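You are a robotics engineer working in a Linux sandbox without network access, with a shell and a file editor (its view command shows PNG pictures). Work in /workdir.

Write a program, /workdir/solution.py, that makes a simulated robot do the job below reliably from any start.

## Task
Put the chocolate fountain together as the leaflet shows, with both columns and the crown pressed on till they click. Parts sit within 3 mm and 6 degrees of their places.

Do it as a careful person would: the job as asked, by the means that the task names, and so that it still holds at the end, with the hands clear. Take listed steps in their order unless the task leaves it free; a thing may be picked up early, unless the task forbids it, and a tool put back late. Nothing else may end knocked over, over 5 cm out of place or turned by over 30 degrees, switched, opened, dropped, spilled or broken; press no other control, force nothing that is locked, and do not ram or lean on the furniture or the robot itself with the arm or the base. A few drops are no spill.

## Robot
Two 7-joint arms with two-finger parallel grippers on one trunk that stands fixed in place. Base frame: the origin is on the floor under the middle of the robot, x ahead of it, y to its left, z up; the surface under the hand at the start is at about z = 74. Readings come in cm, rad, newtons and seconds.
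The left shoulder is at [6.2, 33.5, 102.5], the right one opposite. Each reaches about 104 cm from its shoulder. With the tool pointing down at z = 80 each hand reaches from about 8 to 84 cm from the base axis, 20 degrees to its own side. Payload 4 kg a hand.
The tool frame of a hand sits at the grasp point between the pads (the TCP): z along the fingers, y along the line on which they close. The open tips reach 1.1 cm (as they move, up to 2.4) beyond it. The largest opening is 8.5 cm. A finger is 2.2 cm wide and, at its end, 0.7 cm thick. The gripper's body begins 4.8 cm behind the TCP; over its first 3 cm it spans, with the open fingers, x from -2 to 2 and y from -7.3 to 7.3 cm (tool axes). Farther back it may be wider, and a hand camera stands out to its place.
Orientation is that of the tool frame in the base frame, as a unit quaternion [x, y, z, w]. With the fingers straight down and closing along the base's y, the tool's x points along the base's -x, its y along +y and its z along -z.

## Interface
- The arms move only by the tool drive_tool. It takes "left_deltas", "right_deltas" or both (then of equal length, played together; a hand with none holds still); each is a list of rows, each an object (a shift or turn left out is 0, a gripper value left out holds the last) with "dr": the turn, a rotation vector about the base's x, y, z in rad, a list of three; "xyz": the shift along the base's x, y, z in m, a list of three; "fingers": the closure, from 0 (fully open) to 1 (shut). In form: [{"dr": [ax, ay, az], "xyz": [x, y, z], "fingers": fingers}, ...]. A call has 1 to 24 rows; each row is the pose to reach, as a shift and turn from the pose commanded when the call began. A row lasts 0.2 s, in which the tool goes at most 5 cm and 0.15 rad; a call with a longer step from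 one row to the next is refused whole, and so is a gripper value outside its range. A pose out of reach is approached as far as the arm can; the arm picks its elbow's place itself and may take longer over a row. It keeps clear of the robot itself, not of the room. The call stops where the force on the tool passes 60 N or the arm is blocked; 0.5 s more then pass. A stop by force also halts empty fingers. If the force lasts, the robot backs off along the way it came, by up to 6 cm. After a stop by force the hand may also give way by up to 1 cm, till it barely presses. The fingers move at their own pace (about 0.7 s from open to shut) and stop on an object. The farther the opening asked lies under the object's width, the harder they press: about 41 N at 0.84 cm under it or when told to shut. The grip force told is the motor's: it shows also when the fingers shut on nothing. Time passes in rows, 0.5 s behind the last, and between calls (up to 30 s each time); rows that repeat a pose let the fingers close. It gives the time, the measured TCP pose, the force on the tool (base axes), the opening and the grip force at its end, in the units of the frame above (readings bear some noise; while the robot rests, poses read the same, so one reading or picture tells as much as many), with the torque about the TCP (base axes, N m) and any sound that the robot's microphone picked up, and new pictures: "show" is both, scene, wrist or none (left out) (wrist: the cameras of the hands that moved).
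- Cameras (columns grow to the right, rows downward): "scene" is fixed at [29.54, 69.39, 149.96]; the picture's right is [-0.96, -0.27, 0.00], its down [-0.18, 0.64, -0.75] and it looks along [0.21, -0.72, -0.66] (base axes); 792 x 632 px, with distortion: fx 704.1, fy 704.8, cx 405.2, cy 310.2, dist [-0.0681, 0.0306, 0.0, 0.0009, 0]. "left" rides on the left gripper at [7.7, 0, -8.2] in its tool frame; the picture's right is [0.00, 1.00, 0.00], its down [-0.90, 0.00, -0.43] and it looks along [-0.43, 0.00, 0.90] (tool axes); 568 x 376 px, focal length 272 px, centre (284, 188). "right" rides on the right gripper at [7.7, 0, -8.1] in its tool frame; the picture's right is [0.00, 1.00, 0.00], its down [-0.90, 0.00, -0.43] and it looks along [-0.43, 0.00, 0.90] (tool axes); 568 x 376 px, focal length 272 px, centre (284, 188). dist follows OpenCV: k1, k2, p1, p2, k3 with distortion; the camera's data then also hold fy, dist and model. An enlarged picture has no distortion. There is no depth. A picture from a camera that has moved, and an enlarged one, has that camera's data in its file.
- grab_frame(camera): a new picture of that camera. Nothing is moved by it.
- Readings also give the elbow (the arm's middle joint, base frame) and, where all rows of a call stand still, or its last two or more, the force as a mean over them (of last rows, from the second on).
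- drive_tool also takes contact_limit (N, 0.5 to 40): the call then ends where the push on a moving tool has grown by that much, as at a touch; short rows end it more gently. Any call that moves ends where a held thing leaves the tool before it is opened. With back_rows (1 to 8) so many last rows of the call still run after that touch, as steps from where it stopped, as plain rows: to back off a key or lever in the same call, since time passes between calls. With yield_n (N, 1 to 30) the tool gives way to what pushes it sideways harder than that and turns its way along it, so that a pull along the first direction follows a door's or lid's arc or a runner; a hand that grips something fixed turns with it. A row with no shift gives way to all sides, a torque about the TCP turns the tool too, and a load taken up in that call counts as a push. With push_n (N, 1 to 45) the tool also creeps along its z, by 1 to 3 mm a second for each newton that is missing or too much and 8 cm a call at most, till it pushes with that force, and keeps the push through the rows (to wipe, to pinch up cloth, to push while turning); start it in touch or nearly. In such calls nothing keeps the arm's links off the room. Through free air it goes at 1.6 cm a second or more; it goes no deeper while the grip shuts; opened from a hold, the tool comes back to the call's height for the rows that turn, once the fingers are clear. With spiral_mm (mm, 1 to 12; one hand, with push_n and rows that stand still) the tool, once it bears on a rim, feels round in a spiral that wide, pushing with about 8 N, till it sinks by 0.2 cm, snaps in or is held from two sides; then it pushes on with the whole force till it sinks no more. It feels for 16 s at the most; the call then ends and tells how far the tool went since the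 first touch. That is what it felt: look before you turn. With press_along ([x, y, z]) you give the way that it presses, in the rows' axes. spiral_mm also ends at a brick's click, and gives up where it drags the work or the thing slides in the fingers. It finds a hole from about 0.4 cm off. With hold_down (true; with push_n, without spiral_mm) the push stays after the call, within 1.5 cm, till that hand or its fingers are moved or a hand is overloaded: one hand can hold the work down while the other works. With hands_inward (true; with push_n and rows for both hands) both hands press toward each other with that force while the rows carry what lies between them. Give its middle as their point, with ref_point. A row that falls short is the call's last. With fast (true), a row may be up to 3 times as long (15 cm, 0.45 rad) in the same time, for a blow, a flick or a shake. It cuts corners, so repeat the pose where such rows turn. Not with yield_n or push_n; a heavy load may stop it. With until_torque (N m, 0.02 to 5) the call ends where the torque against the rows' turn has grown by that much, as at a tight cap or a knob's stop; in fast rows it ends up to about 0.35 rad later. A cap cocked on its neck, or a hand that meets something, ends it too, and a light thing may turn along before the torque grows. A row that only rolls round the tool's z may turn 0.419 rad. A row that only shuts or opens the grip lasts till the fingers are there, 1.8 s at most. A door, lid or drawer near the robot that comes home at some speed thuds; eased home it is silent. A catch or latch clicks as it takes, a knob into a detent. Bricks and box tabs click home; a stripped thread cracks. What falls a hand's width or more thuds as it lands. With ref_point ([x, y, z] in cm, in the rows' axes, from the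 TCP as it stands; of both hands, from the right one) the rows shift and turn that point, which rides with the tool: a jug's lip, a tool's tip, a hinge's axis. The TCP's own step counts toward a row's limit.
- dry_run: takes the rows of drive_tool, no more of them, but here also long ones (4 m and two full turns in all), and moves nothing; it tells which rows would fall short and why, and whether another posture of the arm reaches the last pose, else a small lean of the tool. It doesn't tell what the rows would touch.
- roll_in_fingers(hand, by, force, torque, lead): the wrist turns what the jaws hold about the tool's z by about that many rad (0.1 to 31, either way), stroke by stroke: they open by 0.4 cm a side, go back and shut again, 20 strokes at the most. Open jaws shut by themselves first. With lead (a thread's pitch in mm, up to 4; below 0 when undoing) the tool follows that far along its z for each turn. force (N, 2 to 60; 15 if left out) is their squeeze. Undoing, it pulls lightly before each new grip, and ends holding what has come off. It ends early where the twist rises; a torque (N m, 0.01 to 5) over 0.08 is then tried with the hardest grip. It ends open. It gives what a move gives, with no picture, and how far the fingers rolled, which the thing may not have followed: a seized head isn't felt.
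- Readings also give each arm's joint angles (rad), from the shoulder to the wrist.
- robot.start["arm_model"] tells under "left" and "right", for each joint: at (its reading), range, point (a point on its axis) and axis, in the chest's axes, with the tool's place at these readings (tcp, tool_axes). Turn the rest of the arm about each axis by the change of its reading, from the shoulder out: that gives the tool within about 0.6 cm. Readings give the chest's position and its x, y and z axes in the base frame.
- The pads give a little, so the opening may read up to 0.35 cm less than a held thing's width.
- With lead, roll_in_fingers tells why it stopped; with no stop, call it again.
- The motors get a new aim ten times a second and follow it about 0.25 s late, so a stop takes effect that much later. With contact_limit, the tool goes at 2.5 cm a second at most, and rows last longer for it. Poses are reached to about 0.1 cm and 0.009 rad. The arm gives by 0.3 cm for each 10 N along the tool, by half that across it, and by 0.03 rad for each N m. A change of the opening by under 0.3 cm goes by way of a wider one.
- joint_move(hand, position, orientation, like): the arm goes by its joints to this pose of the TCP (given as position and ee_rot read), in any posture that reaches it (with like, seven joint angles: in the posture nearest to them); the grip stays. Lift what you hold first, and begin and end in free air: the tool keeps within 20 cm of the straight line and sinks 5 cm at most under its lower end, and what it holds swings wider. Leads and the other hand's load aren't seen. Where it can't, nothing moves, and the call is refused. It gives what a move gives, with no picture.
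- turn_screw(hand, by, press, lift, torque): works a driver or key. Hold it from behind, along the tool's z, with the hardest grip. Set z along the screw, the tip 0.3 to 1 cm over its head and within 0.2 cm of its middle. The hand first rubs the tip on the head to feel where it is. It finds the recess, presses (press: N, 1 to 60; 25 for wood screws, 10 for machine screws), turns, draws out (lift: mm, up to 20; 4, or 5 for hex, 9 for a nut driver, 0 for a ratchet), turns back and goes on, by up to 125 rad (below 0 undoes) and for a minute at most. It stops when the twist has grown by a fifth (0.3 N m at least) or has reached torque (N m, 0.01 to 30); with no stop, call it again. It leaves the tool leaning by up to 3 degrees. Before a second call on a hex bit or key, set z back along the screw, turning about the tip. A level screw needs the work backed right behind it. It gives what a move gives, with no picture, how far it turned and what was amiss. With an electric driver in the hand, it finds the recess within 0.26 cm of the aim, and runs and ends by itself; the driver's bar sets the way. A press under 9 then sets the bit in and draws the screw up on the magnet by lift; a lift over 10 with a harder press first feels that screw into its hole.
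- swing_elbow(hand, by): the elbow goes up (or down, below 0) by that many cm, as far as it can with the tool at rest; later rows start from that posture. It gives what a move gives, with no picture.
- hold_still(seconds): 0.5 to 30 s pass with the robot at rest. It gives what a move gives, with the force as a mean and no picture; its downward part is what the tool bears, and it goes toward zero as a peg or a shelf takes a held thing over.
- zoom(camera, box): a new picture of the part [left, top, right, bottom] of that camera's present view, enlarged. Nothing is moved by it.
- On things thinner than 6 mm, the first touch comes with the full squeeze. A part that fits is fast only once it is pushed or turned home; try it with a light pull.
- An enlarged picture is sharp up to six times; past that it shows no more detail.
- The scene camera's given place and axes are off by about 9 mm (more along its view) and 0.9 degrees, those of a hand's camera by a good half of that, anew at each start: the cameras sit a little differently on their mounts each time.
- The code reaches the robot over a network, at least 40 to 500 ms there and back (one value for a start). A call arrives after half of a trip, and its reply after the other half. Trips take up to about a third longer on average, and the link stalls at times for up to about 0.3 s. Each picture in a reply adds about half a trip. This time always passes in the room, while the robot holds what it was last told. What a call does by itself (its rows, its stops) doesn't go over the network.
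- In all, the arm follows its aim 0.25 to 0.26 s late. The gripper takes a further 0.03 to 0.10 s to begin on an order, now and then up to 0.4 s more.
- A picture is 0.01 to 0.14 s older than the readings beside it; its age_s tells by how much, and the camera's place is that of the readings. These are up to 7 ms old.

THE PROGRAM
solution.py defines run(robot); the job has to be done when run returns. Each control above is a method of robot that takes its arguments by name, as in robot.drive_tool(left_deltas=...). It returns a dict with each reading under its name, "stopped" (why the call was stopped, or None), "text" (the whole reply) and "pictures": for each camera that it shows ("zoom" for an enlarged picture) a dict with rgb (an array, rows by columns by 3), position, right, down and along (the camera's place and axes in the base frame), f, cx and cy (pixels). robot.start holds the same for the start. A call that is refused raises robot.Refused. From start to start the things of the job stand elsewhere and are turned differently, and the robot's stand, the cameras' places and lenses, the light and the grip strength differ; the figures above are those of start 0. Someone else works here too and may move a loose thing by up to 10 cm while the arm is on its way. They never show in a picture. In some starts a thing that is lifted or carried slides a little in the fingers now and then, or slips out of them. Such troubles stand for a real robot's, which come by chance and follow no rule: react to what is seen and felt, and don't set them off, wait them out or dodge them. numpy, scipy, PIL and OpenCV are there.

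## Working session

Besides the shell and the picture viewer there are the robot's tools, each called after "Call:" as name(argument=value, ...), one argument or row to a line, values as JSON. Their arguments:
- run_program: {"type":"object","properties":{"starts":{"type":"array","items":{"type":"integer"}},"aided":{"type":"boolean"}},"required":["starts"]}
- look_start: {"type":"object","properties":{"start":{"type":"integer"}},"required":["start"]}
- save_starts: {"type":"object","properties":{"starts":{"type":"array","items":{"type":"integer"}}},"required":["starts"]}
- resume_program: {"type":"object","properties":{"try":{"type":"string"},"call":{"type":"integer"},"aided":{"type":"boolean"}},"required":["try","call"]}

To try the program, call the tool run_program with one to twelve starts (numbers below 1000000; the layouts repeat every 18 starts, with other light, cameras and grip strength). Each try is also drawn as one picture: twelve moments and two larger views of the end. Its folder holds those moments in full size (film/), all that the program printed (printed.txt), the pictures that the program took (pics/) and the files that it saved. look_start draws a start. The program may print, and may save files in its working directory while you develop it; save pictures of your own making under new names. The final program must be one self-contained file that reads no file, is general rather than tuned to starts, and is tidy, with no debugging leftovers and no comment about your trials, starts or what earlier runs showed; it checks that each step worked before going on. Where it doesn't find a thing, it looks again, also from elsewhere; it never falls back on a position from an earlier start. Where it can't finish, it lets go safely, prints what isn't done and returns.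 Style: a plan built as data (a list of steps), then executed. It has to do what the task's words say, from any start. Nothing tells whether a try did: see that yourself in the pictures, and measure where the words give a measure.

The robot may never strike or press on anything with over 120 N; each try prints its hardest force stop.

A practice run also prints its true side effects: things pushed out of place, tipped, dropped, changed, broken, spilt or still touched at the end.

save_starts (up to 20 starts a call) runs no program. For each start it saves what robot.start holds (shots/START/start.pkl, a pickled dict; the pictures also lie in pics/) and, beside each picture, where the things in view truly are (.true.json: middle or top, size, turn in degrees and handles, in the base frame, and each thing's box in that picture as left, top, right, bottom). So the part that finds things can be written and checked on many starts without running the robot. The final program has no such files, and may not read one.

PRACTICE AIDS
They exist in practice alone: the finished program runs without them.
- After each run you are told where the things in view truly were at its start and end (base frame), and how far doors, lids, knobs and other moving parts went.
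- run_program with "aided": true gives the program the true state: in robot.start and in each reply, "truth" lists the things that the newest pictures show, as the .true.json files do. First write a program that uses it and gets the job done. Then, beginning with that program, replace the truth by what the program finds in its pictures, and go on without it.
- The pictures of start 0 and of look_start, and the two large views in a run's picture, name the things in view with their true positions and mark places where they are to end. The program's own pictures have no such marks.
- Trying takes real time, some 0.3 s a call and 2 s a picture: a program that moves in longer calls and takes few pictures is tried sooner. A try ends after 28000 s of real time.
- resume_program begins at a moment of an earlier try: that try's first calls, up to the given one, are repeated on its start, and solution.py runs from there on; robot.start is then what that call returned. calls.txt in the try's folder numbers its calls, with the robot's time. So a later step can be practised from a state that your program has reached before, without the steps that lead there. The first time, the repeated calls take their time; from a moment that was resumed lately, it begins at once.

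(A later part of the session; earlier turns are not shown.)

```bash
cd /workdir && cat src/00_head.py src/30_arms.py src/40_plan.py
```

```text
"""Puts the chocolate fountain together in the order of its leaflet.

The parts are found by matching their known outlines to the edges in the hand cameras' pictures.
A hand grips a part leaning, so that its camera looks down along the part's axis and the auger can
pass the gripper's body.  Lengths are in cm, angles in rad; poses are 4 x 4 matrices in the base
frame.  A part's own frame has its origin in the middle of its foot and z along its axis.
"""
from collections import Counter
from contextlib import suppress
from dataclasses import dataclass
from functools import lru_cache
from itertools import product

import cv2
import numpy as np
from scipy.optimize import least_squares
from scipy.spatial.distance import cdist
from scipy.spatial.transform import Rotation

HANDS = ("left", "right")
UP = np.array([0.0, 0.0, 1.0])
FULL_OPENING = 8.5


# ---------------------------------------------------------------- geometry

def pose_of(shift=(0.0, 0.0, 0.0), turn=(0.0, 0.0, 0.0)):
    pose = np.eye(4)
    pose[:3, :3] = cv2.Rodrigues(np.array(turn, float))[0]
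    pose[:3, 3] = shift
    return pose


def nudged(pose, shift=(0.0, 0.0, 0.0), turn=(0.0, 0.0, 0.0), about=None):
    """The pose turned about a point (its own origin if none is given), then shifted."""
    about = pose[:3, 3] if about is None else about
    return pose_of(about + np.asarray(shift), turn) @ pose_of(-about) @ pose


def inverse(pose):
    return np.linalg.inv(pose)


def transform(pose, points):
    return np.asarray(points) @ pose[:3, :3].T + pose[:3, 3]


def on_axis(pose, height):
    return pose[:3, 3] + height * pose[:3, 2]


def turn_between(start, end):
    return Rotation.from_matrix(end[:3, :3] @ start[:3, :3].T).as_rotvec()


def turn_onto(direction, target):
    """The shortest turn that lays one unit vector on another."""
    normal = np.cross(direction, target)
    return unit(normal) * np.arctan2(norm(normal), direction @ target)


def between(start, end, share):
    return nudged(start, share * (end - start)[:3, 3], share * turn_between(start, end))


def spun(pose, angle):
    """The pose turned about its own z."""
    return pose @ pose_of(turn=angle * UP)


def backed(pose, distance):
    """The pose drawn back along its own z."""
    return pose @ pose_of(-distance * UP)


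def raised(pose, height):
    """The pose, lifted to a height if it lies under that."""
    return nudged(pose, max(height - pose[2, 3], 0) * UP)


def tilt_of(pose):
    return float(np.arccos(np.clip(pose[2, 2], -1, 1)))


def yaw_of(pose):
    return float(np.arctan2(pose[1, 0], pose[0, 0]))


def wrapped(angle, period=2 * np.pi):
    return (angle + period / 2) % period - period / 2


def norm(vectors):
    return np.linalg.norm(vectors, axis=-1)


def unit(vectors):
    return vectors / (norm(vectors)[..., None] + 1e-12)


def ring(radius, height, angles):
    return np.stack(np.broadcast_arrays(radius * np.cos(angles), radius * np.sin(angles), height), -1)


def tip_reach(opening):
    """How far the fingertips reach beyond the TCP; they swing on links."""
    return float(np.sqrt(5.715 ** 2 - (opening / 2 - 0.5) ** 2) - 3.25)


def finger_boxes(opening):
    """Boxes (low corner, high corner) round the finger on the tool's +y side, in tool axes."""
    face, tip = opening / 2, tip_reach(opening)
    return [((-1.1, face, tip - 3.8), (1.1, face + 0.7, tip)),
            ((-0.8, face + 0.7, tip - 4.0), (0.8, face + 1.5, tip - 0.8)),
            ((-1.9, face + 0.4, tip - 5.2), (1.9, face + 3.3, tip - 3.4)),
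            ((-1.9, 0.75 * face + 0.5, tip - 7.2), (1.9, 0.7 * face + 4.3, tip - 5.0)),
            ((-1.9, 0.35 * face + 0.5, -8.5), (1.9, 0.3 * face + 6.1, tip - 6.5))]


def box_corners(low, high):
    return np.array(list(product(*zip(low, high))))


def balls_at(poses, balls):
    """Balls (x, y, z, radius), set out at each of the poses."""
    return np.vstack([np.c_[transform(pose, balls[:, :3]), balls[:, 3]] for pose in poses])


def rise_over(balls, posts, margin):
    """How far balls must be lifted to clear the posts (x, y, top, radius) that stand within margin of them."""
    near = cdist(balls[:, :2], posts[:, :2]) < balls[:, 3:] + posts[:, 3] + margin
    return (posts[:, 2] - balls[:, 2:3] + balls[:, 3:]).max(where=near, initial=-np.inf)


def cheapest(options):
    return min(options, key=lambda option: option[0])



# ---------------------------------------------------------------- arms

UPPER_ARM, FOREARM, WRIST_TO_TCP = 42.1, 31.4, 31.0
JOINT_LIMITS = np.array([(-2.0, 2.0), (-1.0, 1.8), (-1, 1), (0.35, 2.42), (-2.6, 2.6), (0.1, 1.92), (-2.8, 2.8)])
JOINT_EASE = np.array([(-1.2, 1.2), (0.1, 1.4), (0, 0), (0.80, 2.15), (-1.3, 1.3), (0.4, 1.60), (-2.0, 2.0)])
WRIST_LIMIT, WRIST_EASE = 5.0, 13.0    # how far ahead of the trunk's middle the wrist has to stay, and likes to
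CREEP = 0.11
SIDE = {"left": 1, "right": -1}
OTHER = {"left": "right", "right": "left"}
LENS = np.array([7.7, 0.0, -8.15])
BODY_BALLS = ([(0, 0, -6.8, 2.2), (0, 0, -10.5, 4.0), (8.3, 0, -9.7, 2.4), (5.5, 0, -11, 1.5), (-5, 0, -12, 2.8),
               (6, 2.5, -17, 3), (6, -2.5, -17, 3)] + [(0, 0, z, 4.8) for z in range(-14, -35, -4)])


class Trouble(Exception):
    """Something didn't go as planned."""


def leaning(yaw, lean, place=(0.0, 0.0, 0.0)):
    """A tool pose with the camera out along yaw and the fingers pointing down and, by lean, that way too."""
    return pose_of(place, yaw * UP) @ pose_of(turn=(0, -lean, 0)) @ pose_of(turn=(np.pi, 0, 0))


def wrist_of(tool):
    return on_axis(tool, -WRIST_TO_TCP)


@lru_cache
def hand_balls(opening):
    """Balls in tool axes that stand in for the hand, with some room to spare round its thicker parts."""
    boxes = np.array(finger_boxes(opening))
    finger = [(*corner, 0) for corner in box_corners(*boxes[0])]
    for low, high in boxes:
        radius = (high - low).min() / 2
        counts = np.ceil((high - low) / (2.01 * radius)).astype(int)
        finger += [(*centre, radius) for centre in product(*map(np.linspace, low + radius, high - radius, counts))]
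    return np.vstack([finger, np.multiply(finger, (1, -1, 1, 1)), BODY_BALLS]) * (1, 1, 1, 1.15)


class Arms:
    """The robot's controls in terms of tool poses."""

    def __init__(self, robot):
        self.robot = robot
        self.readings = dict(robot.start)
        self.mounts = {hand: np.eye(4) for hand in HANDS}
        self.shoulders = {hand: np.add(robot.start["chest position"], robot.start["arm_model"][hand]["point"][1])
                          for hand in HANDS}
        self.loads = {}      # the width of what each hand holds
        self.clicks = 0      # joints heard to click, less those heard to pop
        self.shunned = []    # tool poses that couldn't be reached

    def call(self, control, **arguments):
        """Runs a control; listens to the joints, and watches what the hands hold."""
        try:
            reply = getattr(self.robot, control)(**arguments)
        except self.robot.Refused as refusal:
            raise Trouble(f"the robot refused {control}") from refusal
        self.readings.update(reply)
        for line in reply["text"].splitlines():
            if line.startswith("heard"):
                self.clicks += line.count("snap") + line.count("click") - line.count("pop")
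        for hand, width in list(self.loads.items()):
            if self.opening(hand) < width - 0.55:
                del self.loads[hand]
                raise Trouble("it slipped out of the fingers")
        return reply

    def tool(self, hand):
        turn = Rotation.from_quat(self.readings[hand + "_ee_rot"]).as_rotvec()
        return pose_of(self.readings[hand + "_position"], turn)

    def opening(self, hand):
        return self.readings[hand + "_grip_width"]

    def bearing(self, hand, point):
        x, y = np.asarray(point)[:2] - self.shoulders[hand][:2]
        return float(np.arctan2(y, x))

    # ---- postures

    def posture(self, hand, tool):
        """The joint angles that reach a pose with the elbow at its highest."""
        mirror = np.diag([1, SIDE[hand], 1])
        wrist = mirror @ (wrist_of(tool) - self.shoulders[hand])
        elbow = np.arccos(np.clip((wrist @ wrist - UPPER_ARM ** 2 - FOREARM ** 2) / (2 * UPPER_ARM * FOREARM), -1, 1))
        bearing = np.arctan2(wrist[1], wrist[0])
        shoulder = (np.arctan2(norm(wrist[:2]), wrist[2])
                    - np.arctan2(FOREARM * np.sin(elbow), UPPER_ARM + FOREARM * np.cos(elbow)))
        forearm = (pose_of(turn=bearing * UP) @ pose_of(turn=(0, shoulder + elbow, 0)))[:3, :3]
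        axes = forearm.T @ mirror @ tool[:3, :3] @ mirror
        return np.array([-bearing, shoulder, 0.0, elbow, np.arctan2(axes[1, 2], axes[0, 2]),
                         np.arccos(np.clip(axes[2, 2], -1, 1)), np.arctan2(-axes[2, 1], axes[2, 0])])

    def strain(self, hand, tool):
        """0 for a comfortable pose, about 1 near a limit or a shunned pose, infinite beyond a limit."""
        wrist = wrist_of(tool)
        excess = np.append((self.posture(hand, tool)[:, None] - JOINT_EASE) / (JOINT_LIMITS - JOINT_EASE),
                           (wrist[0] - WRIST_EASE) / (WRIST_LIMIT - WRIST_EASE)).clip(0)
        shunned = sum(norm((wrist_of(pose) - wrist)[:2]) < 6 for pose in self.shunned)
        return np.inf if excess.max() > 1 else float((excess ** 2).sum() + shunned)

    def tool_in(self, hand, joints):
        """The tool's pose in a posture."""
        tool, mirror = pose_of(turn=-joints[0] * UP), np.diag([1, SIDE[hand], 1, 1])
        for bend, length, roll in zip(joints[1::2], (UPPER_ARM, FOREARM, WRIST_TO_TCP), joints[2::2] - (0, 0, np.pi)):
            tool = tool @ pose_of(turn=(0, bend, 0)) @ pose_of(length * UP, roll * UP)
        return pose_of(self.shoulders[hand]) @ mirror @ tool @ mirror

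    def way(self, hand, target, pace):
        """The tool's poses as the joints turn evenly to a target, so that none meets its stop."""
        first, last = self.posture(hand, self.tool(hand)), self.posture(hand, target)
        count = int(max(1.2 * norm((target - self.tool(hand))[:3, 3]) / pace, np.abs(last - first).max() / 0.12)) + 2
        return np.array([self.tool_in(hand, joints) for joints in np.linspace(first, last, count)])

    # ---- moves

    def follow(self, hand, waypoints, pace=3.5, **options):
        """Takes the tool through the poses, pace cm a row; gives the robot's reply if that falls short."""
        path = [self.tool(hand)]
        for goal in waypoints:
            last = path[-1]
            count = int(max(norm((goal - last)[:3, 3]) / pace, norm(turn_between(last, goal)) / 0.12)) + 1
            path += [between(last, goal, share) for share in np.arange(1, count + 1) / count]
        for first in range(0, len(path) - 1, 16):
            rows = [{"xyz": ((pose - path[first])[:3, 3] / 100).tolist(),
                     "dr": turn_between(path[first], pose).tolist()} for pose in path[first + 1:first + 17]]
            reply = self.call("drive_tool", **{hand + "_deltas": rows}, **options)
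            if reply["stopped"] or "out of reach" in reply["text"]:
                return reply["text"]
        return ""

    def move(self, hand, target, **options):
        """Moves the tool straight to a pose, but for turns finer than the arm can make; tells whether it got there."""
        tool = self.tool(hand)
        if norm(turn_between(tool, target)) < 0.008:
            target = nudged(tool, (target - tool)[:3, 3])
        stopped = self.follow(hand, [target], **options)
        if "left the tool" in stopped:
            self.call("hold_still", seconds=1.0)
            stopped = self.follow(hand, [target], **options)
        return not stopped

    def shift(self, hand, shift, **options):
        return self.move(hand, nudged(self.tool(hand), shift), **options)

    def reach(self, hand, target, pace=1.0):
        """Moves gently to a pose among the things."""
        if not self.move(hand, target, pace=pace, contact_limit=6):
            self.shunned.append(target)
            raise Trouble("the hand met something on its way")

    def settle(self, hand, target, tolerance=0.07):
        """Takes out what is left between the tool and a pose that it has all but reached."""
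        for _ in range(4):
            miss = (target - self.tool(hand))[:3, 3]
            if np.abs(miss).max() < tolerance or not self.shift(hand, 0.8 * miss, contact_limit=10):
                break

    def arrived(self, hand, target):
        """Whether the tool is at a pose, with the upper arm untwisted."""
        tool = self.tool(hand)
        return (norm((target - tool)[:3, 3]) < 1.0 and norm(turn_between(tool, target)) < 0.06
                and abs(self.readings[hand + "_joint angles"][2]) < 1.7)

    def raise_elbow(self, hand):
        highest = self.shoulders[hand][2] + UPPER_ARM * np.cos(self.posture(hand, self.tool(hand))[1])
        sag = highest - self.readings[hand + "_elbow"][2]
        if sag > 2.0:
            self.call("swing_elbow", hand=hand, by=float(sag))

    def swing(self, hand, target):
        """Goes to a pose in free air by the joints, into the posture with the elbow up."""
        try:
            self.call("joint_move", hand=hand, position=target[:3, 3].tolist(),
                      orientation=Rotation.from_matrix(target[:3, :3]).as_quat().tolist(),
                      like=self.posture(hand, target).tolist())
        except Trouble:
            self.shunned.append(target)
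            raise

    def press(self, hand, direction, depth, force):
        """Creeps on till a sound is heard, by no more than depth; tells whether it came to bear with force instead."""
        row = {"xyz": (CREEP * direction / 100).tolist()}
        for _ in range(int(depth / CREEP)):
            reply = self.call("drive_tool", **{hand + "_deltas": [row] * 4})
            if "heard" in reply["text"]:
                break
            if -np.dot(reply[hand + "_ft_force"], direction) > force:
                return True
        return False

    # ---- fingers and cameras

    def set_opening(self, hand, opening):
        self.loads.pop(hand, None)
        closure = float(np.clip(1 - opening / FULL_OPENING, 0, 1))
        self.call("drive_tool", **{hand + "_deltas": [{"fingers": closure}] * 2})

    def grip(self, hand, width):
        self.set_opening(hand, 0.0)
        if abs(self.opening(hand) - width) > 0.45:
            raise Trouble("the fingers didn't close on it")
        self.loads[hand] = self.opening(hand)

    def look(self, hand):
        picture = self.call("grab_frame", camera=hand)["pictures"][hand]
        return View(picture, hand, self.tool(hand), self.opening(hand), self.mounts)

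    def look_closely(self, view, points, margin):
        """An enlarged picture of the points and margin cm round them; the hand must be where it took the view."""
        pixels = view.project(np.array(points))
        half = np.ptp(pixels, axis=0) / 2 + margin * view.scale_at(np.mean(points, 0))
        half = view.size * np.clip((half / view.size).max(), 1 / 12, 1 / 2)
        middle = np.clip((pixels.min(0) + pixels.max(0)) / 2, half, view.size - half)
        box = np.r_[middle - half, middle + half].tolist()
        picture = self.call("zoom", camera=view.hand, box=box)["pictures"]["zoom"]
        return View(picture, view.hand, view.tool, view.opening, self.mounts)


# ---------------------------------------------------------------- the plan

@dataclass(frozen=True)
class Hold:
    """A way to grip a part across its axis."""
    width: float
    height: float         # of the grip over the part's foot
    leans: tuple          # angles between the fingers and the part's axis that suit it, best first
    depth: float = 1.0    # how far the fingertips reach past the axis
    play: float = 1.8     # by how much the fingers open wider than the part

    @property
    def pads(self):
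        """Where the pads bear on the part, in the tool's frame."""
        return pose_of((tip_reach(self.width) - self.depth) * UP)

    @property
    def opening(self):
        return self.width + self.play

    def grip(self, lean):
        """The tool's pose in the part's frame."""
        return leaning(0.0, lean, self.height * UP) @ inverse(self.pads)


@dataclass(frozen=True)
class Push:
    """A push with the fingertips on a part, which clicks a joint home."""
    joint: str
    tip: tuple            # where the fingertips' middle is as they touch: (ahead of the part's axis, over its foot)
    opening: float
    lean: float = 0.5
    slant: float = 0.0    # of the push, from the vertical
    force: float = 5.5

    @property
    def tool(self):
        """The tool's pose in the part's frame."""
        return backed(leaning(0.0, self.lean, (self.tip[0], 0, self.tip[1])), tip_reach(self.opening))


@dataclass(frozen=True)
class Step:
    """One picture of the leaflet: a part is threaded on the post of an earlier one."""
    part: str
    post: str
    seat: float           # height of the part's foot over the table once it is home
    hold: Hold            # the hold with which it is put on
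    rescues: tuple = ()   # holds with which it is picked up after a fall, to be passed to the other hand
    push: Push = None
    mouth: float = 0.0    # height of its bore's lower end over its foot
    catch: float = 0.0    # it is let go this far over its seat, to be pushed home
    keyed: bool = False   # it fits only in quarter turns


PAST_AUGER = (0.6, 0.75, 0.52, 0.9, 1.05, 1.2)
FROM_FOOT = tuple(side * lean for lean in (1.9, 1.57, 2.3, 3.0, 1.25) for side in (1, -1))


def rescues(*places):
    """Holds from the foot's side at these (width, height): full ones, and shallow ones for tight spots."""
    return tuple(Hold(*place, FROM_FOOT, *room) for room in ((1.0, 1.8), (0.45, 0.9)) for place in places)


PLAN = [
    Step("basin", "spindle", 7.0, Hold(2.7, 2.03, (0.6, 0.7, 0.4))),
    Step("auger", "spindle", 8.9, Hold(0.9, 14.03, (0.25, 0.35, 0.55)), keyed=True,
         rescues=rescues((1.6, 0.9), (2.3, 7.0), (2.3, 4.2), (2.3, 10.3))),
    Step("lower column", "basin", 7.4, Hold(3.5, 8.15, PAST_AUGER), catch=0.2,
         rescues=rescues((3.5, 3.0), (3.5, 0.9)),
         push=Push("lower column", (0.9, 10.1), 2.85, lean=0.6)),
    Step("large tier", "lower column", 11.2, Hold(4.3, 3.42, PAST_AUGER), mouth=1.4,
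         push=Push("lower column", (-5.45, 0.65), 0.0, lean=0.72, slant=0.72, force=9.0)),
    Step("upper column", "lower column", 15.35, Hold(3.5, 6.45, PAST_AUGER), catch=0.2,
         rescues=rescues((4.3, 0.9)),
         push=Push("upper column", (0.95, 8.4), 2.35)),
    Step("middle tier", "upper column", 16.0, Hold(4.3, 3.47, PAST_AUGER), mouth=1.2),
    Step("small tier", "upper column", 19.1, Hold(4.3, 2.89, PAST_AUGER), mouth=0.9,
         push=Push("upper column", (0.95, 1.5), 6.2)),
    Step("crown", "upper column", 22.0, Hold(5.6, 2.55, PAST_AUGER), catch=0.7,
         rescues=rescues((4.3, 0.4)),
         push=Push("crown", (0.95, 3.15), 4.7)),
]
SEATS = {"base": 0.0, "spindle": 0.0, **{step.part: step.seat for step in PLAN}}
POST_TOPS = {"spindle": 10.3, "basin": 8.8, "lower column": 16.9, "upper column": 23.2}
STAND_HEIGHT = 1.4
```

```bash
cd /workdir && cat src/10_shapes.py src/20_vision.py
```

```text
# ---------------------------------------------------------------- shapes

class Shape:
    """A turned part.  Its profile runs anticlockwise as (radius, height, whether the edge is sharp)."""

    CELL, MARGIN = 0.02, 8.0
    SPINS = (0.0,)  # turns about its axis at which it looks different

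    def __init__(self, profile, hull=None):
        self.profile = np.array([corner[:2] for corner in profile], float)
        self.sharp = [bool(corner[2]) for corner in profile]
        self.hull = self.profile if hull is None else np.array(hull, float)
        self.radius, self.height = self.hull.max(0)
        self.surface = ring(*self.hull.T[..., None], np.arange(24) * np.pi / 12).reshape(-1, 3)
        self.inside = cv2.erode(self._section(self.profile), np.ones((3, 3), np.uint8)).astype(bool)
        self.distances = cv2.distanceTransform(1 - self._section(self.hull), cv2.DIST_L2, 5) * self.CELL

    def _section(self, profile):
        section = np.zeros(self._cell(self.height + self.MARGIN, self.radius + self.MARGIN), np.uint8)
        return cv2.fillPoly(section, [np.c_[self._cell(profile[:, 1], profile[:, 0])[::-1]]], 1)

    def _cell(self, height, radius):
        return np.int32((height + self.MARGIN) / self.CELL + 0.5), np.int32(radius / self.CELL + 0.5)

    def _look_up(self, section, points):
        row, column = self._cell(points[..., 2], np.hypot(points[..., 0], points[..., 1]))
        return section[np.clip(row, 0, len(section) - 1), np.minimum(column, section.shape[1] - 1)]

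    def contains(self, points):
        return self._look_up(self.inside, points)

    def distance(self, points):
        """How far points in the part's frame lie from it, up to MARGIN."""
        return self._look_up(self.distances, points)

    def middle(self, pose):
        return on_axis(pose, self.height / 2)

    def placed(self, middle, axis):
        return pose_of(middle, turn_onto(UP, axis)) @ pose_of(-self.height / 2 * UP)

    def resting_height(self, tilts):
        """The height of its middle over a level surface that it touches."""
        radii, heights = self.hull.T[..., None]
        return (radii * np.sin(tilts) + (self.height / 2 - heights) * np.cos(tilts)).max(0)

    def hides(self, points, eye):
        """Which of the points the part hides from the eye (all in the part's frame)."""
        rays = unit(eye - points)
        size = np.hypot(self.radius, self.height / 2)
        to_middle = [0, 0, self.height / 2] - points
        closest = (to_middle * rays).sum(1)
        near = (norm(to_middle - closest[:, None] * rays) < size) & (closest > -size)
        steps = np.maximum(closest[near] - size, 0.1)[:, None] + np.arange(0, 2 * size, 0.15)
        hidden = np.zeros(len(points), bool)
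        hidden[near] = self.contains(points[near, None] + steps[..., None] * rays[near, None]).any(1)
        return hidden

    def curves(self, eye, spacing):
        """Yields points and tangents of the sharp rims and of the silhouette."""
        distance, bearing = np.hypot(eye[0], eye[1]), np.arctan2(eye[1], eye[0])
        sides = np.roll(self.profile, -1, 0) - self.profile
        normals = unit(sides[:, ::-1] * [1, -1])
        for index, (radius, height) in enumerate(self.profile):
            if radius > 0:
                count = int(np.clip(2 * np.pi * radius / spacing, 12, 140))
                angles = np.arange(count) * 2 * np.pi / count
                sight = np.c_[distance * np.cos(angles - bearing) - radius, np.full(count, eye[2] - height)]
                faces_seen = (sight @ normals[[index - 1, index]].T > 0).sum(1)
                angles = angles[faces_seen > 0 if self.sharp[index] else faces_seen == 1]
                yield ring(radius, height, angles), ring(1.0, 0.0, angles + np.pi / 2)
            outward, upward = normals[index]
            grazing = outward * radius - upward * (eye[2] - height)
            count = int(norm(sides[index]) * distance / norm(eye - [0, 0, height]) / spacing + 0.5)
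            if abs(grazing) < outward * distance and count:
                line = self.profile[index] + (np.arange(count)[:, None] + 0.5) / count * sides[index]
                for side in (-1, 1):
                    angles = np.full(count, bearing + side * np.arccos(grazing / (outward * distance)))
                    yield ring(*line.T, angles), ring(*unit(sides[index]), angles)

    def edges(self, eye, spacing):
        points, tangents = map(np.concatenate, zip(*self.curves(eye, spacing)))
        seen = ~self.hides(points, eye)
        return points[seen], tangents[seen]


class Auger(Shape):
    """A shaft with a helical flight that tapers at both ends; the square socket lies along x and y."""

    FLIGHT_RADIUS, END_RADIUS, PITCH, THICKNESS, START, TURNS, TAPER = 1.145, 0.49, 1.705, 0.15, 2.46, 6.0, 0.428
    SPINS = np.arange(0, 2 * np.pi, 0.3)

    def flight_radius(self, turns):
        return np.interp(turns, (0, self.TAPER, self.TURNS - self.TAPER, self.TURNS),
                         (self.END_RADIUS, self.FLIGHT_RADIUS, self.FLIGHT_RADIUS, self.END_RADIUS), 0, 0)

    def contains(self, points):
        x, y, z = np.moveaxis(points, -1, 0)
        off = wrapped(z - self.START - self.PITCH * np.arctan2(y, x) / (2 * np.pi), self.PITCH)
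        within = np.hypot(x, y) < self.flight_radius((z - off - self.START) / self.PITCH) - 0.03
        return (within & (np.abs(off) < self.THICKNESS / 2)) | super().contains(points)

    def curves(self, eye, spacing):
        yield from super().curves(eye, spacing)
        turns = np.arange(0, self.TURNS, spacing / (2 * np.pi * self.FLIGHT_RADIUS))
        rim = ring(self.flight_radius(turns), self.START + self.PITCH * turns, 2 * np.pi * turns)
        yield rim, unit(np.gradient(rim, axis=0))


class Spindle(Shape):
    """The base's round shaft with the square, pointed drive on top; the square lies along x and y."""

    LEVELS = ((0.325, 8.9), (0.325, 9.9), (0.15, 10.3))

    def contains(self, points):
        halves, heights = zip(*self.LEVELS)
        half = np.interp(points[..., 2], heights, halves, left=0, right=0)
        return (np.abs(points[..., :2]).max(-1) < half - 0.02) | super().contains(points)

    def curves(self, eye, spacing):
        yield from super().curves(eye, spacing)
        diagonals = np.pi / 4 + np.arange(5) * np.pi / 2
        corners = np.array([ring(half * np.sqrt(2), height, diagonals) for half, height in self.LEVELS])
        for starts, ends in ((corners[:, :-1], corners[:, 1:]), (corners[:-1, :4], corners[1:, :4])):
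            for start, end in zip(starts.reshape(-1, 3), ends.reshape(-1, 3)):
                count = int(1.5 * norm(np.cross(end - start, unit(eye - start))) / spacing + 0.5)
                shares = (np.arange(count)[:, None] + 1) / (count + 1)
                yield start + shares * (end - start), np.tile(unit(end - start), (count, 1))


SHAPES = {
    "base": Shape([(0, 0, 0), (6.6, 0, 0), (7.15, 0.6, 0), (6.6, 6.6, 0), (6.5, 6.82, 0), (6.2, 7.0, 0),
                   (0.57, 7.0, 0), (0.57, 8.82, 0), (0.5, 8.9, 1), (0.35, 8.9, 0), (0.35, 9.9, 0),
                   (0.12, 10.3, 0), (0, 10.3, 0)]),
    "spindle": Spindle([(0, 7.0, 0), (0.595, 7.0, 1), (0.595, 8.8, 0), (0.49, 8.9, 1), (0, 8.9, 0)],
                       hull=[(0, 7.0), (0.595, 7.0), (0.595, 8.9), (0.2, 10.3), (0, 10.3)]),
    "stand": Shape([(0, 0, 0), (3.4, 0, 0), (3.47, 0.1, 0), (3.45, 1.3, 1), (3.35, 1.4, 0), (0, 1.4, 0)],
                   hull=[(0, 0), (3.47, 0), (3.47, 1.4), (0.45, 1.4), (0.45, 2.8), (0, 2.8)]),
    "basin": Shape([(0.65, 0, 1), (5.5, 0, 0), (7.21, 0.55, 0), (8.87, 4.0, 1), (8.35, 4.0, 1), (7.11, 0.97, 1),
                    (5.4, 0.4, 0), (1.35, 0.4, 1), (1.35, 1.65, 0), (1.2, 1.8, 1), (0.65, 1.8, 1)]),
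    "auger": Auger([(0, 0, 0), (0.8, 0, 1), (0.8, 1.8, 1), (0.43, 2.3, 0), (0.43, 14.45, 0), (0.3, 14.6, 0),
                    (0, 14.6, 0)],
                   hull=[(0, 0), (0.8, 0), (0.8, 2.4), (1.15, 3.1), (1.15, 12.0), (0.43, 12.8), (0.43, 14.6),
                         (0, 14.6)]),
    "lower column": Shape([(1.4, 0, 1), (1.75, 0, 1), (1.75, 4.9, 1), (2.15, 4.9, 1), (2.15, 5.2, 1),
                           (1.75, 5.2, 1), (1.75, 9.0, 0), (1.63, 9.5, 1), (1.4, 9.5, 1)]),
    "upper column": Shape([(1.8, 0, 1), (2.15, 0, 1), (2.15, 1.85, 1), (1.75, 1.85, 1), (1.75, 7.35, 0),
                           (1.63, 7.85, 1), (1.4, 7.85, 1), (1.4, 1.5, 1), (1.8, 1.5, 0)]),
    "large tier": Shape([(5.9, 0, 0), (6.2, 0, 1), (4.73, 1.25, 0), (2.15, 1.8, 1), (2.15, 3.2, 1), (1.8, 3.2, 1),
                         (1.8, 1.4, 1), (4.6, 0.9, 0)]),
    "middle tier": Shape([(4.6, 0, 0), (4.9, 0, 1), (3.96, 1.1, 1), (2.15, 1.6, 1), (2.15, 4.0, 1), (1.8, 4.0, 1),
                          (1.8, 1.2, 1), (3.85, 0.8, 0)]),
    "small tier": Shape([(3.45, 0, 0), (3.7, 0, 1), (3.24, 0.9, 1), (2.15, 1.3, 1), (2.15, 2.5, 1), (1.8, 2.5, 1),
                         (1.8, 0.9, 1), (3.1, 0.6, 0)]),
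    "crown": Shape([(1.8, 0, 1), (2.15, 0, 1), (2.15, 1.7, 0), (2.8, 2.6, 1), (2.5, 2.6, 1), (1.4, 1.5, 1),
                    (1.4, 1.2, 1), (1.8, 1.2, 0)]),
}

# ---------------------------------------------------------------- vision

LEVEL_SLACK = (0.3, 0.3, 0.02, 0, 0, 0)
SHIFT_SLACK = (0.2, 0.2, 0.2, 0, 0, 0)
FREE_SLACK = (0.3, 0.3, 0.3, 0.2, 0.2, 0.2)
GRIP_SLACK = (0.2, 0.05, 0.2, 0.005, 0.05, 0.005)


def sample(image, pixels):
    """The image at pixels given as rows by columns by 2."""
    return cv2.remap(image, pixels.astype(np.float32), None, cv2.INTER_LINEAR, borderMode=cv2.BORDER_REPLICATE)


class View:
    """A picture from a hand camera.  mounts[hand] corrects the camera's given place and axes."""

    def __init__(self, picture, hand, tool, opening, mounts):
        self.hand, self.tool, self.opening, self.mounts = hand, tool, opening, mounts
        self.given = np.eye(4)
        self.given[:3] = np.column_stack([picture[key] for key in ("right", "down", "along", "position")])
        self.focal = picture["f"]
        self.centre = np.array([picture["cx"], picture["cy"]]) - 0.5
        self.image = cv2.GaussianBlur(np.asarray(picture["rgb"], np.float32), (0, 0), 0.7)
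        self.size = np.array(self.image.shape[1::-1])
        self.grain, self.directions = self._edge_directions()

    @property
    def camera(self):
        return self.given @ self.mounts[self.hand]

    def _edge_directions(self):
        """The noise level, and each pixel's edge normal at twice its angle, fading where edges are weak."""
        across, down = (cv2.Sobel(self.image, -1, *order) / 8 for order in ((1, 0), (0, 1)))
        xx, yy, xy = (across ** 2).sum(2), (down ** 2).sum(2), (across * down).sum(2)
        grain = max(float(np.sqrt(np.median(xx + yy))), 1.0)
        return grain, np.dstack([xx - yy, 2 * xy]) / (xx + yy + (3.5 * grain) ** 2)[..., None]

    def project(self, points, camera=None):
        camera = self.camera if camera is None else camera
        local = (points - camera[:3, 3]) @ camera[:3, :3]
        return self.centre + self.focal * local[..., :2] / np.maximum(local[..., 2:], 0.5)

    def scale_at(self, point):
        """Pixels for each cm."""
        return self.focal / max((point - self.camera[:3, 3]) @ self.camera[:3, 2], 4.0)

    def clear_area(self):
        """1 where the picture shows the room, 0 on the hand's own fingers and at the border."""
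        area = np.zeros(self.image.shape[:2], np.float32)
        area[3:-3, 3:-3] = 1
        for low, high in finger_boxes(self.opening):
            for side in (-1, 1):
                corners = box_corners(np.array(low) - 0.06, np.array(high) + 0.06) * [1, side, 1]
                pixels = np.rint(self.project(transform(self.tool, corners))).astype(np.int32)
                cv2.fillConvexPoly(area, cv2.convexHull(pixels), 0)
        return area

    def find_edges(self, pixels, normals, reach):
        """The nearest strong edge along each normal, and whether there is one."""
        steps = np.arange(-reach - 1, reach + 1.01, 0.25)
        lines = pixels[:, None] + steps[:, None] * normals[:, None]
        beside = (normals[:, ::-1] * [1, -1])[:, None]
        colours = sum(sample(self.image, lines + side * beside) for side in (-1.2, 0, 1.2)) / 3
        slope = norm(colours[:, 4:] - colours[:, :-4])
        inner, steps = slope[:, 2:-2], steps[4:-4]
        peaks = (inner >= slope[:, 1:-3]) & (inner > slope[:, 3:-1]) & (inner > 2.5 * self.grain)
        best = (peaks * np.sqrt(inner) * np.exp(-(steps / reach) ** 2)).argmax(1)
        rows = np.arange(len(pixels))
        before, at, after = (slope[rows, best + offset] for offset in (0, 2, 4))
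        vertex = np.clip(0.25 * (after - before) / np.maximum(2 * at - before - after, 1e-6), -0.25, 0.25)
        found = pixels + (steps[best] + vertex)[:, None] * normals
        aligned = (unit(sample(self.directions, found[None])[0]) * doubled(normals)).sum(1) > 0.6
        return found, peaks[rows, best] & aligned


def doubled(normals):
    x, y = normals[..., 0], normals[..., 1]
    return np.stack([x * x - y * y, 2 * x * y], -1)


class Outline:
    """The edges that a view would show of a shape at a pose; covers are (shape, pose) of things in the way."""

    def __init__(self, view, shape, pose, covers=(), gap=3.0):
        self.view = view
        eye = view.camera[:3, 3]
        spacing = gap / view.scale_at(on_axis(pose, shape.height))
        points, tangents = shape.edges(transform(inverse(pose), eye), spacing)
        placed = transform(pose, points)
        pixels = view.project(placed)
        along = view.project(transform(pose, points + 0.01 * tangents)) - pixels
        seen = sample(view.clear_area(), pixels[None])[0] > 0.99 if len(points) else np.zeros(0, bool)
        for cover, place in covers:
            into = inverse(place)
            seen[seen] = ~cover.hides(transform(into, placed[seen]), transform(into, eye))
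        self.whole = len(points)
        self.points, self.pixels = points[seen], pixels[seen]
        self.normals = unit(along[seen, ::-1] * [1, -1])

    def agreement(self, poses):
        """For each of the poses nearby, the sum of how well the picture's edges run along the outline."""
        if not len(self.points):
            return np.zeros(len(poses))
        placed = self.points @ poses[:, :3, :3].transpose(0, 2, 1) + poses[:, None, :3, 3]
        return (sample(self.view.directions, self.view.project(placed)) * doubled(self.normals)).sum((1, 2))

    def matches(self, reach):
        """The outline's points that have an edge near them, those edges' pixels and their normals."""
        if not len(self.points):
            return self.points, self.pixels, self.normals
        found, good = self.view.find_edges(self.pixels, self.normals, reach)
        return self.points[good], found[good], self.normals[good]
```

```bash
cd /workdir && cat src/25_fit.py src/27_hunt.py; cat dev/hook.py; cat dev/sum.sh; cat dev/ed.py
```

```text
@dataclass
class Sighting:
    """A fitted pose; of the outline's points that were in view, so many lay on an edge."""
    pose: np.ndarray
    matched: int
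    in_view: int

    @property
    def share(self):
        return self.matched / (self.in_view + 8)

    @property
    def evidence(self):
        return self.matched - 0.4 * self.in_view


def best_of(sightings):
    return max(sightings, key=lambda sighting: sighting.share)


def grid(reach, step):
    steps = np.arange(-np.ceil(reach / step), np.ceil(reach / step) + 1) * step
    return np.stack(np.meshgrid(steps, steps), -1).reshape(-1, 2)


def snap(views, shape, pose, reach, covers=(), level=True):
    """The pose, shifted by up to reach (level, or else across the view) to where the outline agrees best."""
    scale = max(view.scale_at(on_axis(pose, shape.height)) for view in views)
    shifts = grid(reach, 1.2 / scale) @ (np.eye(4) if level else views[0].camera)[:3, :2].T
    poses = np.tile(pose, (len(shifts), 1, 1))
    poses[:, :3, 3] += shifts
    scores = sum(Outline(view, shape, pose, covers, gap=5.0).agreement(poses) for view in views)
    return poses[np.argmax(scores - 1e-3 * norm(shifts))]


def judge(views, shape, pose, covers=()):
    matched = in_view = 0
    for view in views:
        outline = Outline(view, shape, pose, covers)
        points, found, _ = outline.matches(1.5)
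        tolerance = max(0.8, 0.025 * view.scale_at(on_axis(pose, shape.height)))
        matched += int((norm(view.project(transform(pose, points)) - found) < tolerance).sum())
        in_view += len(outline.points)
    return Sighting(pose, matched, in_view)


def fit(views, shape, guess, slack, covers=(), frame=None, reaches=(3.0, 2.0, 1.5)):
    """Fits the outline to the edges.  slack: how far the guess may be off along and about the frame's axes."""
    frame = pose_of(on_axis(guess, shape.height / 2)) if frame is None else frame
    motions = np.diag(slack)[np.array(slack) > 0]
    in_frame = inverse(frame) @ guess

    def placed(amounts):
        motion = amounts @ motions
        return frame @ pose_of(motion[:3], motion[3:]) @ in_frame

    def misses(amounts):
        pose = placed(amounts)
        return np.concatenate([((view.project(transform(pose, points)) - found) * normals).sum(1)
                               for view, (points, found, normals) in zip(views, matches)])

    amounts, identity = np.zeros(len(motions)), np.eye(len(motions))
    for reach in reaches:
        matches = [Outline(view, shape, placed(amounts), covers).matches(reach) for view in views]
        for _ in range(4):
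            miss = misses(amounts)
            slopes = np.array([misses(amounts + 1e-3 * step) - miss for step in identity]) / 1e-3
            weighted = slopes / (1 + (miss / (0.4 * reach)) ** 2) ** 2
            amounts = amounts - np.linalg.solve(weighted @ slopes.T + identity, weighted @ miss + amounts)
    return judge(views, shape, placed(amounts), covers)


class TableMap:
    """A grid over the work area, on which the rims of upright parts are looked for."""

    CORNER, CELL, CELLS = np.array([12.0, -66.0]), 0.2, (440, 680)

    def __init__(self, view, level):
        self.view, self.level = view, level
        self.places = self.CORNER + self.CELL * np.stack(np.indices(self.CELLS), -1)
        self.clear = view.clear_area()

    def _rim_scores(self, radius, height):
        pixels = self.view.project(np.dstack([self.places, np.full(self.CELLS, self.level + height)]))
        flat = sample(self.view.image, pixels)
        along_x, along_y = (cv2.Sobel(flat, -1, *order) / 8 for order in ((0, 1), (1, 0)))
        xx, yy, xy = (np.einsum("ijk,ijk->ij", a, b) for a, b in
                      ((along_x, along_x), (along_y, along_y), (along_x, along_y)))
        weight = sample(self.clear, pixels) / (xx + yy + (3.5 * self.view.grain) ** 2)
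        steps = np.arange(-int(radius / self.CELL) - 2, int(radius / self.CELL) + 3)
        offsets = np.stack(np.meshgrid(steps, steps, indexing="ij"), -1)
        band = np.maximum(1 - np.abs(norm(offsets) - radius / self.CELL), 0)
        kernel = doubled(unit(offsets)) * (band / band.sum())[..., None]
        return sum(cv2.filter2D(field * weight, -1, kernel[..., index], borderType=cv2.BORDER_CONSTANT)
                   for index, field in enumerate((xx - yy, 2 * xy)))

    def candidates(self, rims, count):
        """The places where circles of these (radius, height) show best."""
        scores = np.mean([cv2.dilate(self._rim_scores(*rim), np.ones((2, 2))) for rim in rims], 0)
        for _ in range(count):
            cell = np.unravel_index(scores.argmax(), scores.shape)
            if scores[cell] > 0.15:
                yield pose_of([*self.places[cell], self.level])
            scores[norm(self.places - self.places[cell]) < 2.5] = 0


RIMS = {
    "base": ((6.58, 6.65), (7.15, 0.6)),
    "stand": ((3.45, 1.35),),
    "basin": ((8.87, 4.0), (8.35, 4.0), (7.11, 0.97)),
    "lower column": ((1.7, 9.5), (1.38, 9.5), (2.15, 5.2)),
    "upper column": ((1.7, 7.85), (1.38, 7.85), (2.15, 1.85)),
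    "large tier": ((6.2, 0.0), (2.15, 3.2), (1.8, 3.2)),
    "middle tier": ((4.9, 0.0), (3.96, 1.1), (2.15, 4.0), (1.8, 4.0)),
    "small tier": ((3.7, 0.0), (3.24, 0.9), (2.15, 2.5), (1.8, 2.5)),
    "crown": ((2.8, 2.6), (2.5, 2.6), (1.4, 1.5)),
}


def spot(view, name, level, depth_slack, count=4):
    """Sightings of an upright part anywhere in a view."""
    shape = SHAPES[name]
    sightings = [fit([view], shape, snap([view], shape, guess, 0.4), (0.5, 0.5, depth_slack, 0, 0, 0),
                     reaches=(2.0, 1.5))
                 for guess in TableMap(view, level).candidates(RIMS[name], count)]
    return [sighting for sighting in sightings if sighting.evidence > 0]


def identify(views, names, level, depth_slack):
    """For each part, the (view, sighting) pairs at the place where the views agree best that it stands."""
    claims = []
    for name in names:
        seen = [(view, sighting) for view in views for sighting in spot(view, name, level, depth_slack)]
        for _, leader in seen:
            group = [pair for pair in seen if norm(pair[1].pose[:2, 3] - leader.pose[:2, 3]) < 3.0]
            strength = sum(sighting.evidence / np.sqrt(sighting.in_view) for _, sighting in group)
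            claims.append((strength, name, leader.pose[:2, 3], group))
    found, taken = {}, []
    for strength, name, place, group in sorted(claims, key=lambda claim: -claim[0]):
        radius = SHAPES[name].radius
        if name not in found and all(norm(place - other) > 0.8 * (radius + size) for other, size in taken):
            found[name] = group
            taken.append((place, radius))
    return found


def calibrate(views, groups, mounts, level):
    """Adjusts the cameras' mounts, the table's level and the parts' places till all views agree."""
    names = list(groups)
    places = [np.median([sighting.pose[:2, 3] for _, sighting in groups[name]], 0) for name in names]
    first = np.concatenate([np.zeros(12), [level], *places])
    slack = np.concatenate([[1.0] * 3, [0.02] * 3] * 2 + [[0.3], [3.0] * 2 * len(names)])

    def adopt(values):
        mounts.update({hand: pose_of(*mount) for hand, mount in zip(HANDS, values[:12].reshape(2, 2, 3))})
        return {name: pose_of([*place, values[12]]) for name, place in zip(names, values[13:].reshape(-1, 2))}

    def misses(values, matches):
        poses = adopt(values)
        return np.concatenate([(values - first) / slack * 0.3] + [
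            ((view.project(transform(poses[name], points)) - found) * normals).sum(1)
            for name, view, (points, found, normals) in matches])

    def solved(values, matches, spread):
        return least_squares(misses, values, x_scale=slack, loss="cauchy", f_scale=spread, args=(matches,),
                             max_nfev=25).x

    matches = [(name, view, Outline(view, SHAPES[name], sighting.pose, gap=8.0).matches(1.5))
               for name in names for view, sighting in groups[name]]
    values = solved(solved(first, matches, 6.0), matches, 1.0)
    for reach in (2.0, 1.5):
        poses = adopt(values)
        values = solved(values, [(name, view, Outline(view, SHAPES[name], poses[name]).matches(reach))
                                 for name in names for view in views], 0.4)
    return adopt(values), values[12]



class EdgeMap:
    """How near each pixel of a view lies to an edge of each direction that the known things don't account for."""

    BINS = 8

    def __init__(self, view, known):
        self.view, self.clear = view, view.clear_area()
        unexplained = self.clear.copy()
        for shape, pose in known:
            for pixel in Outline(view, shape, pose, known).pixels:
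                cv2.circle(unexplained, np.rint(pixel).astype(int).tolist(), 2, 0, -1)
        normals = doubled(ring(1.0, 0.0, np.arange(self.BINS) * np.pi / self.BINS))
        self.distances = [cv2.distanceTransform(np.uint8(unexplained * (view.directions @ normal) < 0.4), cv2.DIST_L2, 3)
                          for normal in normals]

    def scores(self, templates, middles, axes, reach):
        """For each pose, how much nearer than by chance the template's points lie to edges; reach is in pixels."""
        nearness = [np.maximum(1 - distance / reach, 0) for distance in self.distances]
        merit = np.array([self.clear * (near - 0.7 * cv2.blur(near, (41, 41)) - 0.15) for near in nearness])
        rays = unit(self.view.camera[:3, 3] - middles)
        facing = np.clip((rays * axes).sum(1), -1, 1)
        lengthwise = unit(axes - facing[:, None] * rays)
        centre, along, across = (np.float32(self.view.project(middles + offset))[:, :, None]
                                 for offset in (0, lengthwise, np.cross(lengthwise, rays)))
        along, across = along - centre, across - centre
        u, v, angle = templates[:, np.rint(np.arccos(facing) / np.pi * (templates.shape[1] - 1)).astype(int)]
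        column, row = (np.clip(centre[:, i] + u * along[:, i] + v * across[:, i] + 0.5, 0, size - 1).astype(np.int32)
                       for i, size in enumerate(self.view.size.tolist()))
        bins = np.rint((angle + np.arctan2(along[:, 1], along[:, 0])) * (self.BINS / np.pi)).astype(np.int32)
        return merit[bins % self.BINS, row, column].mean(1)


def templates_of(shape, distance=36.0, count=72):
    """The outline as seen from 0 to 180 degrees off the axis: its points along and across that, and their normals."""
    templates = []
    for slant in np.linspace(0.02, np.pi - 0.02, 37):
        axes = pose_of(turn=(0, slant, 0))[:3, :3] * [-1, 1, 1]
        points, tangents = shape.edges(shape.height / 2 * UP + distance * axes[:, 2], 0.2)
        chosen = np.linspace(0, len(points) - 1, count).astype(int)
        local = (np.array([points, points + 0.01 * tangents])[:, chosen] - shape.height / 2 * UP) @ axes
        flat, onward = local[..., :2] / (1 - local[..., 2:] / distance)
        templates.append([*flat.T, np.arctan2(*(onward - flat).T[::-1]) + np.pi / 2])
    return np.float32(templates).transpose(1, 0, 2)


def scatter(shape, centre, level, known, dice, count=80000):
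    """Middles and axes of poses in which a part may have come to rest: on the table, or on the known things."""
    angles = np.linspace(0, np.pi, 181)
    heights = np.pad(shape.resting_height(angles), 1, constant_values=np.inf)
    stable = angles[(heights[1:-1] < heights[:-2]) & (heights[1:-1] < heights[2:])]
    odds = np.sin(stable) + 0.15
    tilts = np.r_[dice.choice(stable, count, p=odds / odds.sum()), np.abs(dice.normal(0, 1.2, count))]
    supports = np.vstack([transform(pose, other.surface) for other, pose in known] + [[*centre, level]])
    middles = np.r_[np.c_[centre + dice.normal(0, 14, (count, 2)), np.full(count, level)],
                    dice.choice(supports, count) + dice.normal(0, 2, (count, 3))]
    middles[:, 2] += shape.resting_height(tilts) * np.repeat([1.0, 0.6], count)
    return middles, ring(np.sin(tilts), np.cos(tilts), dice.uniform(0, 2 * np.pi, 2 * count))


def hunt(edge_maps, shape, centre, level, known):
    """The likeliest poses of a part that may lie any way: the best of many are varied and sifted, ever more finely."""
    dice, templates = np.random.default_rng(0), templates_of(shape)
    middles, axes = scatter(shape, centre, level, known, dice)
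    for reach, keep in ((9, 4000), (7, 2500), (5, 1500), (4, 800), (3, 400), (2.5, 200), (2, 100), (2, 10)):
        order = np.argsort(-sum(edge_map.scores(templates, middles, axes, reach) for edge_map in edge_maps))
        niches = np.rint(np.c_[middles / 2.5, axes * 1.4][order])
        best = order[np.sort(np.unique(niches, axis=0, return_index=True)[1])[:keep]]
        survivors = middles[best], axes[best]
        noise = dice.normal(0, reach / 14, (2, 20000 // keep + 2, len(best), 3)) * dice.random((1, 1, len(best), 1))
        noise[:, 0] = 0
        middles = (survivors[0] + noise[0]).reshape(-1, 3)
        axes = unit(survivors[1] + noise[1] / max(shape.radius, shape.height / 2)).reshape(-1, 3)
        middles[:, 2] = np.maximum(middles[:, 2], level + shape.resting_height(np.arccos(axes[:, 2])))
    return [shape.placed(middle, axis) for middle, axis in zip(*survivors)]



def refine(views, shape, pose, covers, reach):
    """Tries a pose end for end, spun, and slid by up to reach along its axis, and fits the most promising."""
    scale = max(view.scale_at(shape.middle(pose)) for view in views)
    slides = np.array([pose_of(slide * UP) for slide in np.arange(-reach, reach, 1 / scale)])
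    trials = []
    for flip, spin in product((0, np.pi), shape.SPINS):
        guess = spun(nudged(pose, turn=flip * pose[:3, 0], about=shape.middle(pose)), spin)
        outlines = [Outline(view, shape, guess, covers, gap=5.0) for view in views]
        scores = sum(outline.agreement(guess @ slides) - 0.15 * len(outline.points) for outline in outlines)
        trials.append((scores.max(), guess @ slides[scores.argmax()]))
    return best_of(fit(views, shape, guess, FREE_SLACK, covers, reaches=(max(0.2 * scale, 3), 3, 2, 1.5))
                   for _, guess in sorted(trials, key=lambda trial: -trial[0])[:4])


def measure(views, closes, shape, guess, covers):
    """A part's pose from wide and enlarged views of it, and the share of its outline that the enlarged ones show."""
    pose = refine(closes, shape, refine(views, shape, guess, covers, 2.5).pose, covers, 1.0).pose
    singles = [fit([close], shape, snap([close], shape, pose, 0.15, covers, level=False), FREE_SLACK, covers,
                   reaches=(6, 4, 3, 2, 1.5)) for close in closes]
    spin = np.median([turn_between(pose, single.pose) @ pose[:3, 2] for single in singles])
    return spun(pose, spin), np.median([single.share for single in singles])


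def find_in_fingers(view, shape, pose, pads, covers):
    """Fits a held part where it was gripped, or else where it has clearly slid or swung to between the pads."""
    def fitted(guess):
        return fit([view], shape, snap([view], shape, guess, 0.12, level=False), GRIP_SLACK, covers, pads)

    dice, outline, unmoved = np.random.default_rng(0), Outline(view, shape, pose, gap=5.0), fitted(pose)
    motions = pads @ np.array([pose_of(shift, (0, swing, 0)) for *shift, swing in
                               dice.standard_t(3, (4000, 4)) * (0.15, 0.03, 0.08, 0.04)]) @ inverse(pads)
    trials = [motions @ backed(pose, slide) for slide in np.arange(-0.3, 2.0, 0.2)]
    moved = max((fitted(poses[outline.agreement(poses).argmax()]) for poses in trials),
                key=lambda sighting: sighting.evidence)
    return moved if moved.share > 0.55 and moved.evidence > unmoved.evidence + 0.03 * unmoved.in_view else unmoved


# ================= development logging (not part of the solution)
import json as _json, pickle as _pickle, time as _time, traceback as _tb
from PIL import Image as _Image
np.set_printoptions(suppress=True, precision=2, linewidth=200)
_L = {'n': 0, 'depth': 0, 'calls': 0, 'quiet': 0}
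def note(*a):
    with open('log.txt', 'a') as f: print('  ' * _L['depth'] + ' '.join(_fmt(x) for x in a), file=f)
def _fmt(x):
    if isinstance(x, Sighting): return f'<{_fmt(x.pose)} {x.matched}/{x.in_view}={x.share:.2f}>'
    if isinstance(x, np.ndarray) and x.shape == (4, 4): return f'{x[:3,3]}y{np.degrees(yaw_of(x)):.1f}t{np.degrees(tilt_of(x)):.1f}'
    if isinstance(x, View): return f'v{getattr(x,"n","")}'
    if isinstance(x, Step): return x.part
    if isinstance(x, Shape): return [k for k, v in SHAPES.items() if v is x][0]
    if isinstance(x, (list, tuple)): return '(' + ','.join(_fmt(y) for y in x[:4]) + ')'
    if isinstance(x, dict): return '{' + ', '.join(f'{k}:{_fmt(v)}' for k, v in x.items()) + '}'
    if isinstance(x, float): return f'{x:.3f}'
    return str(x)[:400]
def _trace(cls, name):
    f = getattr(cls, name)
    def g(self, *a, **k):
        note('>', name, *[x for x in a if not callable(x)], *([self.step.part] if name == 'run' else [])); _L['depth'] += 1
        try: r = f(self, *a, **k)
        except Exception as e:
            _L['depth'] -= 1; note('!', name, repr(e)); raise
        _L['depth'] -= 1
        if r is not None: note('<', name, r)
        if name == 'survey': note('level', float(self.level), *[np.r_[m[:3,3], 100*Rotation.from_matrix(m[:3,:3]).as_rotvec()] for m in self.arms.mounts.values()]); [note(k, v) for k, v in self.places.items()]
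        return r
    setattr(cls, name, g)
_SKIP = {'shape','home','things','poses','posts','crowding','safe_height','cost','best_spin','best_placing','put','on_peg','on_post','confirm','discover','pose','aim','mouth_height','cross','travel','park','views_round','lower','look_in_hand','look_at_post','grips','free_grips','meetings','askew','bring','look_at','guesses','map_clutter','audit','look_at_mouth','lose','withdraw','join','review','standing','best_grip'}
for _c in [globals()[n] for n in ('Table','Fitting') if n in globals()]:
    for _n, _f in list(vars(_c).items()):
        if type(_f).__name__ == 'function' and not _n.startswith('_') and _n not in _SKIP: _trace(_c, _n)
_vinit = View.__init__
def _vi(self, picture, hand, tool, opening, mounts):
    _vinit(self, picture, hand, tool, opening, mounts)
    _L['n'] += 1; self.n = _L['n']
    _Image.fromarray(picture['rgb']).save(f'v{self.n}.png', compress_level=1)
    _pickle.dump(({k: v for k, v in picture.items() if k != 'rgb'}, hand, tool, opening, dict(mounts), _L.get('truth')), open(f'v{self.n}.pkl', 'wb'))
View.__init__ = _vi
_call = Arms.call
def _c2(self, control, **k):
    try: r = _call(self, control, **k)
    except Exception as e:
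        note('REFUSED', control, repr(e)); raise
    _L['calls'] += 1
    if 'truth' in r: _L['truth'] = r['truth']
    if control in ('zoom', 'grab_frame'):
        note(f"#{_L['calls']}", control[:4], f"v{_L['n']+1}", *[l for l in r['text'].split('\n') if 'heard' in l]); return r
    h = k.get('hand') or ('left' if 'left_deltas' in k else 'right' if 'right_deltas' in k else _L.get('h', 'left')); _L['h'] = h
    rows = k.get(h + '_deltas', [{}])
    extra = [l.replace("the force on the tool changed by as much as was asked; the commanded pose now lies on the row's line, as far along as the tool got", 'TOUCH') for l in r['text'].split('\n') if not l.startswith(('left_', 'right_', 'chest', 'time', 'left joints', 'right joints'))]
    note(f"#{_L['calls']}", control[:5], h[0], np.array(rows[-1].get('xyz', [])) * 100, {a: b for a, b in k.items() if a in ('contact_limit', 'push_n', 'spiral_mm', 'by')} or '', '->', self.tool(h), 'F', np.array(r[h + '_ft_force']), 'w', r[h + '_grip_width'], 'g', round(r[h + '_gripper_force']),
         *(['q', np.array(r[h + '_joint angles'])] if len(rows) > 4 and 'contact_limit' not in k or control != 'drive_tool' else []), *['| ' + e for e in extra])
    return r
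Arms.call = _c2
#!/bin/sh
# sum.sh NNN : events of each try of a run
for d in /workdir/runs/$1_*; do echo "== $(basename $d)"; grep -E "heard|left the tool|REFUSED|^! |DROP|TRUE|meeting|> run|stopped" $d/log.txt | sed -E 's/ q \[[^]]*\]//; s/^ *//; s/the commanded pose.*//; s/drive (.) \[[^]]*\] (\{[^}]*\})? ->/\1/; s/y-?[0-9.]+t[0-9.]+ / /; s/stopped in row ([0-9]+) \([a-z ]*\):/r\1/' | awk '/^> run/{printf "%s ", substr($3,1,3); next} /heard: snap$/{printf "(snap%s) ", $1; next} {print ""; print "   " substr($0,1,170)}'; echo; done
def sub(f,a,b):
    f='/workdir/'+f; s=open(f).read(); assert s.count(a)==1,(f,s.count(a),a); open(f,'w').write(s.replace(a,b))
def span(f,a,b,new):
    f='/workdir/'+f; s=open(f).read(); assert s.count(a)==1,(f,s.count(a),a); i=s.index(a); j=s.index(b,i+1) if b else len(s); open(f,'w').write(s[:i]+new+s[j:])
```

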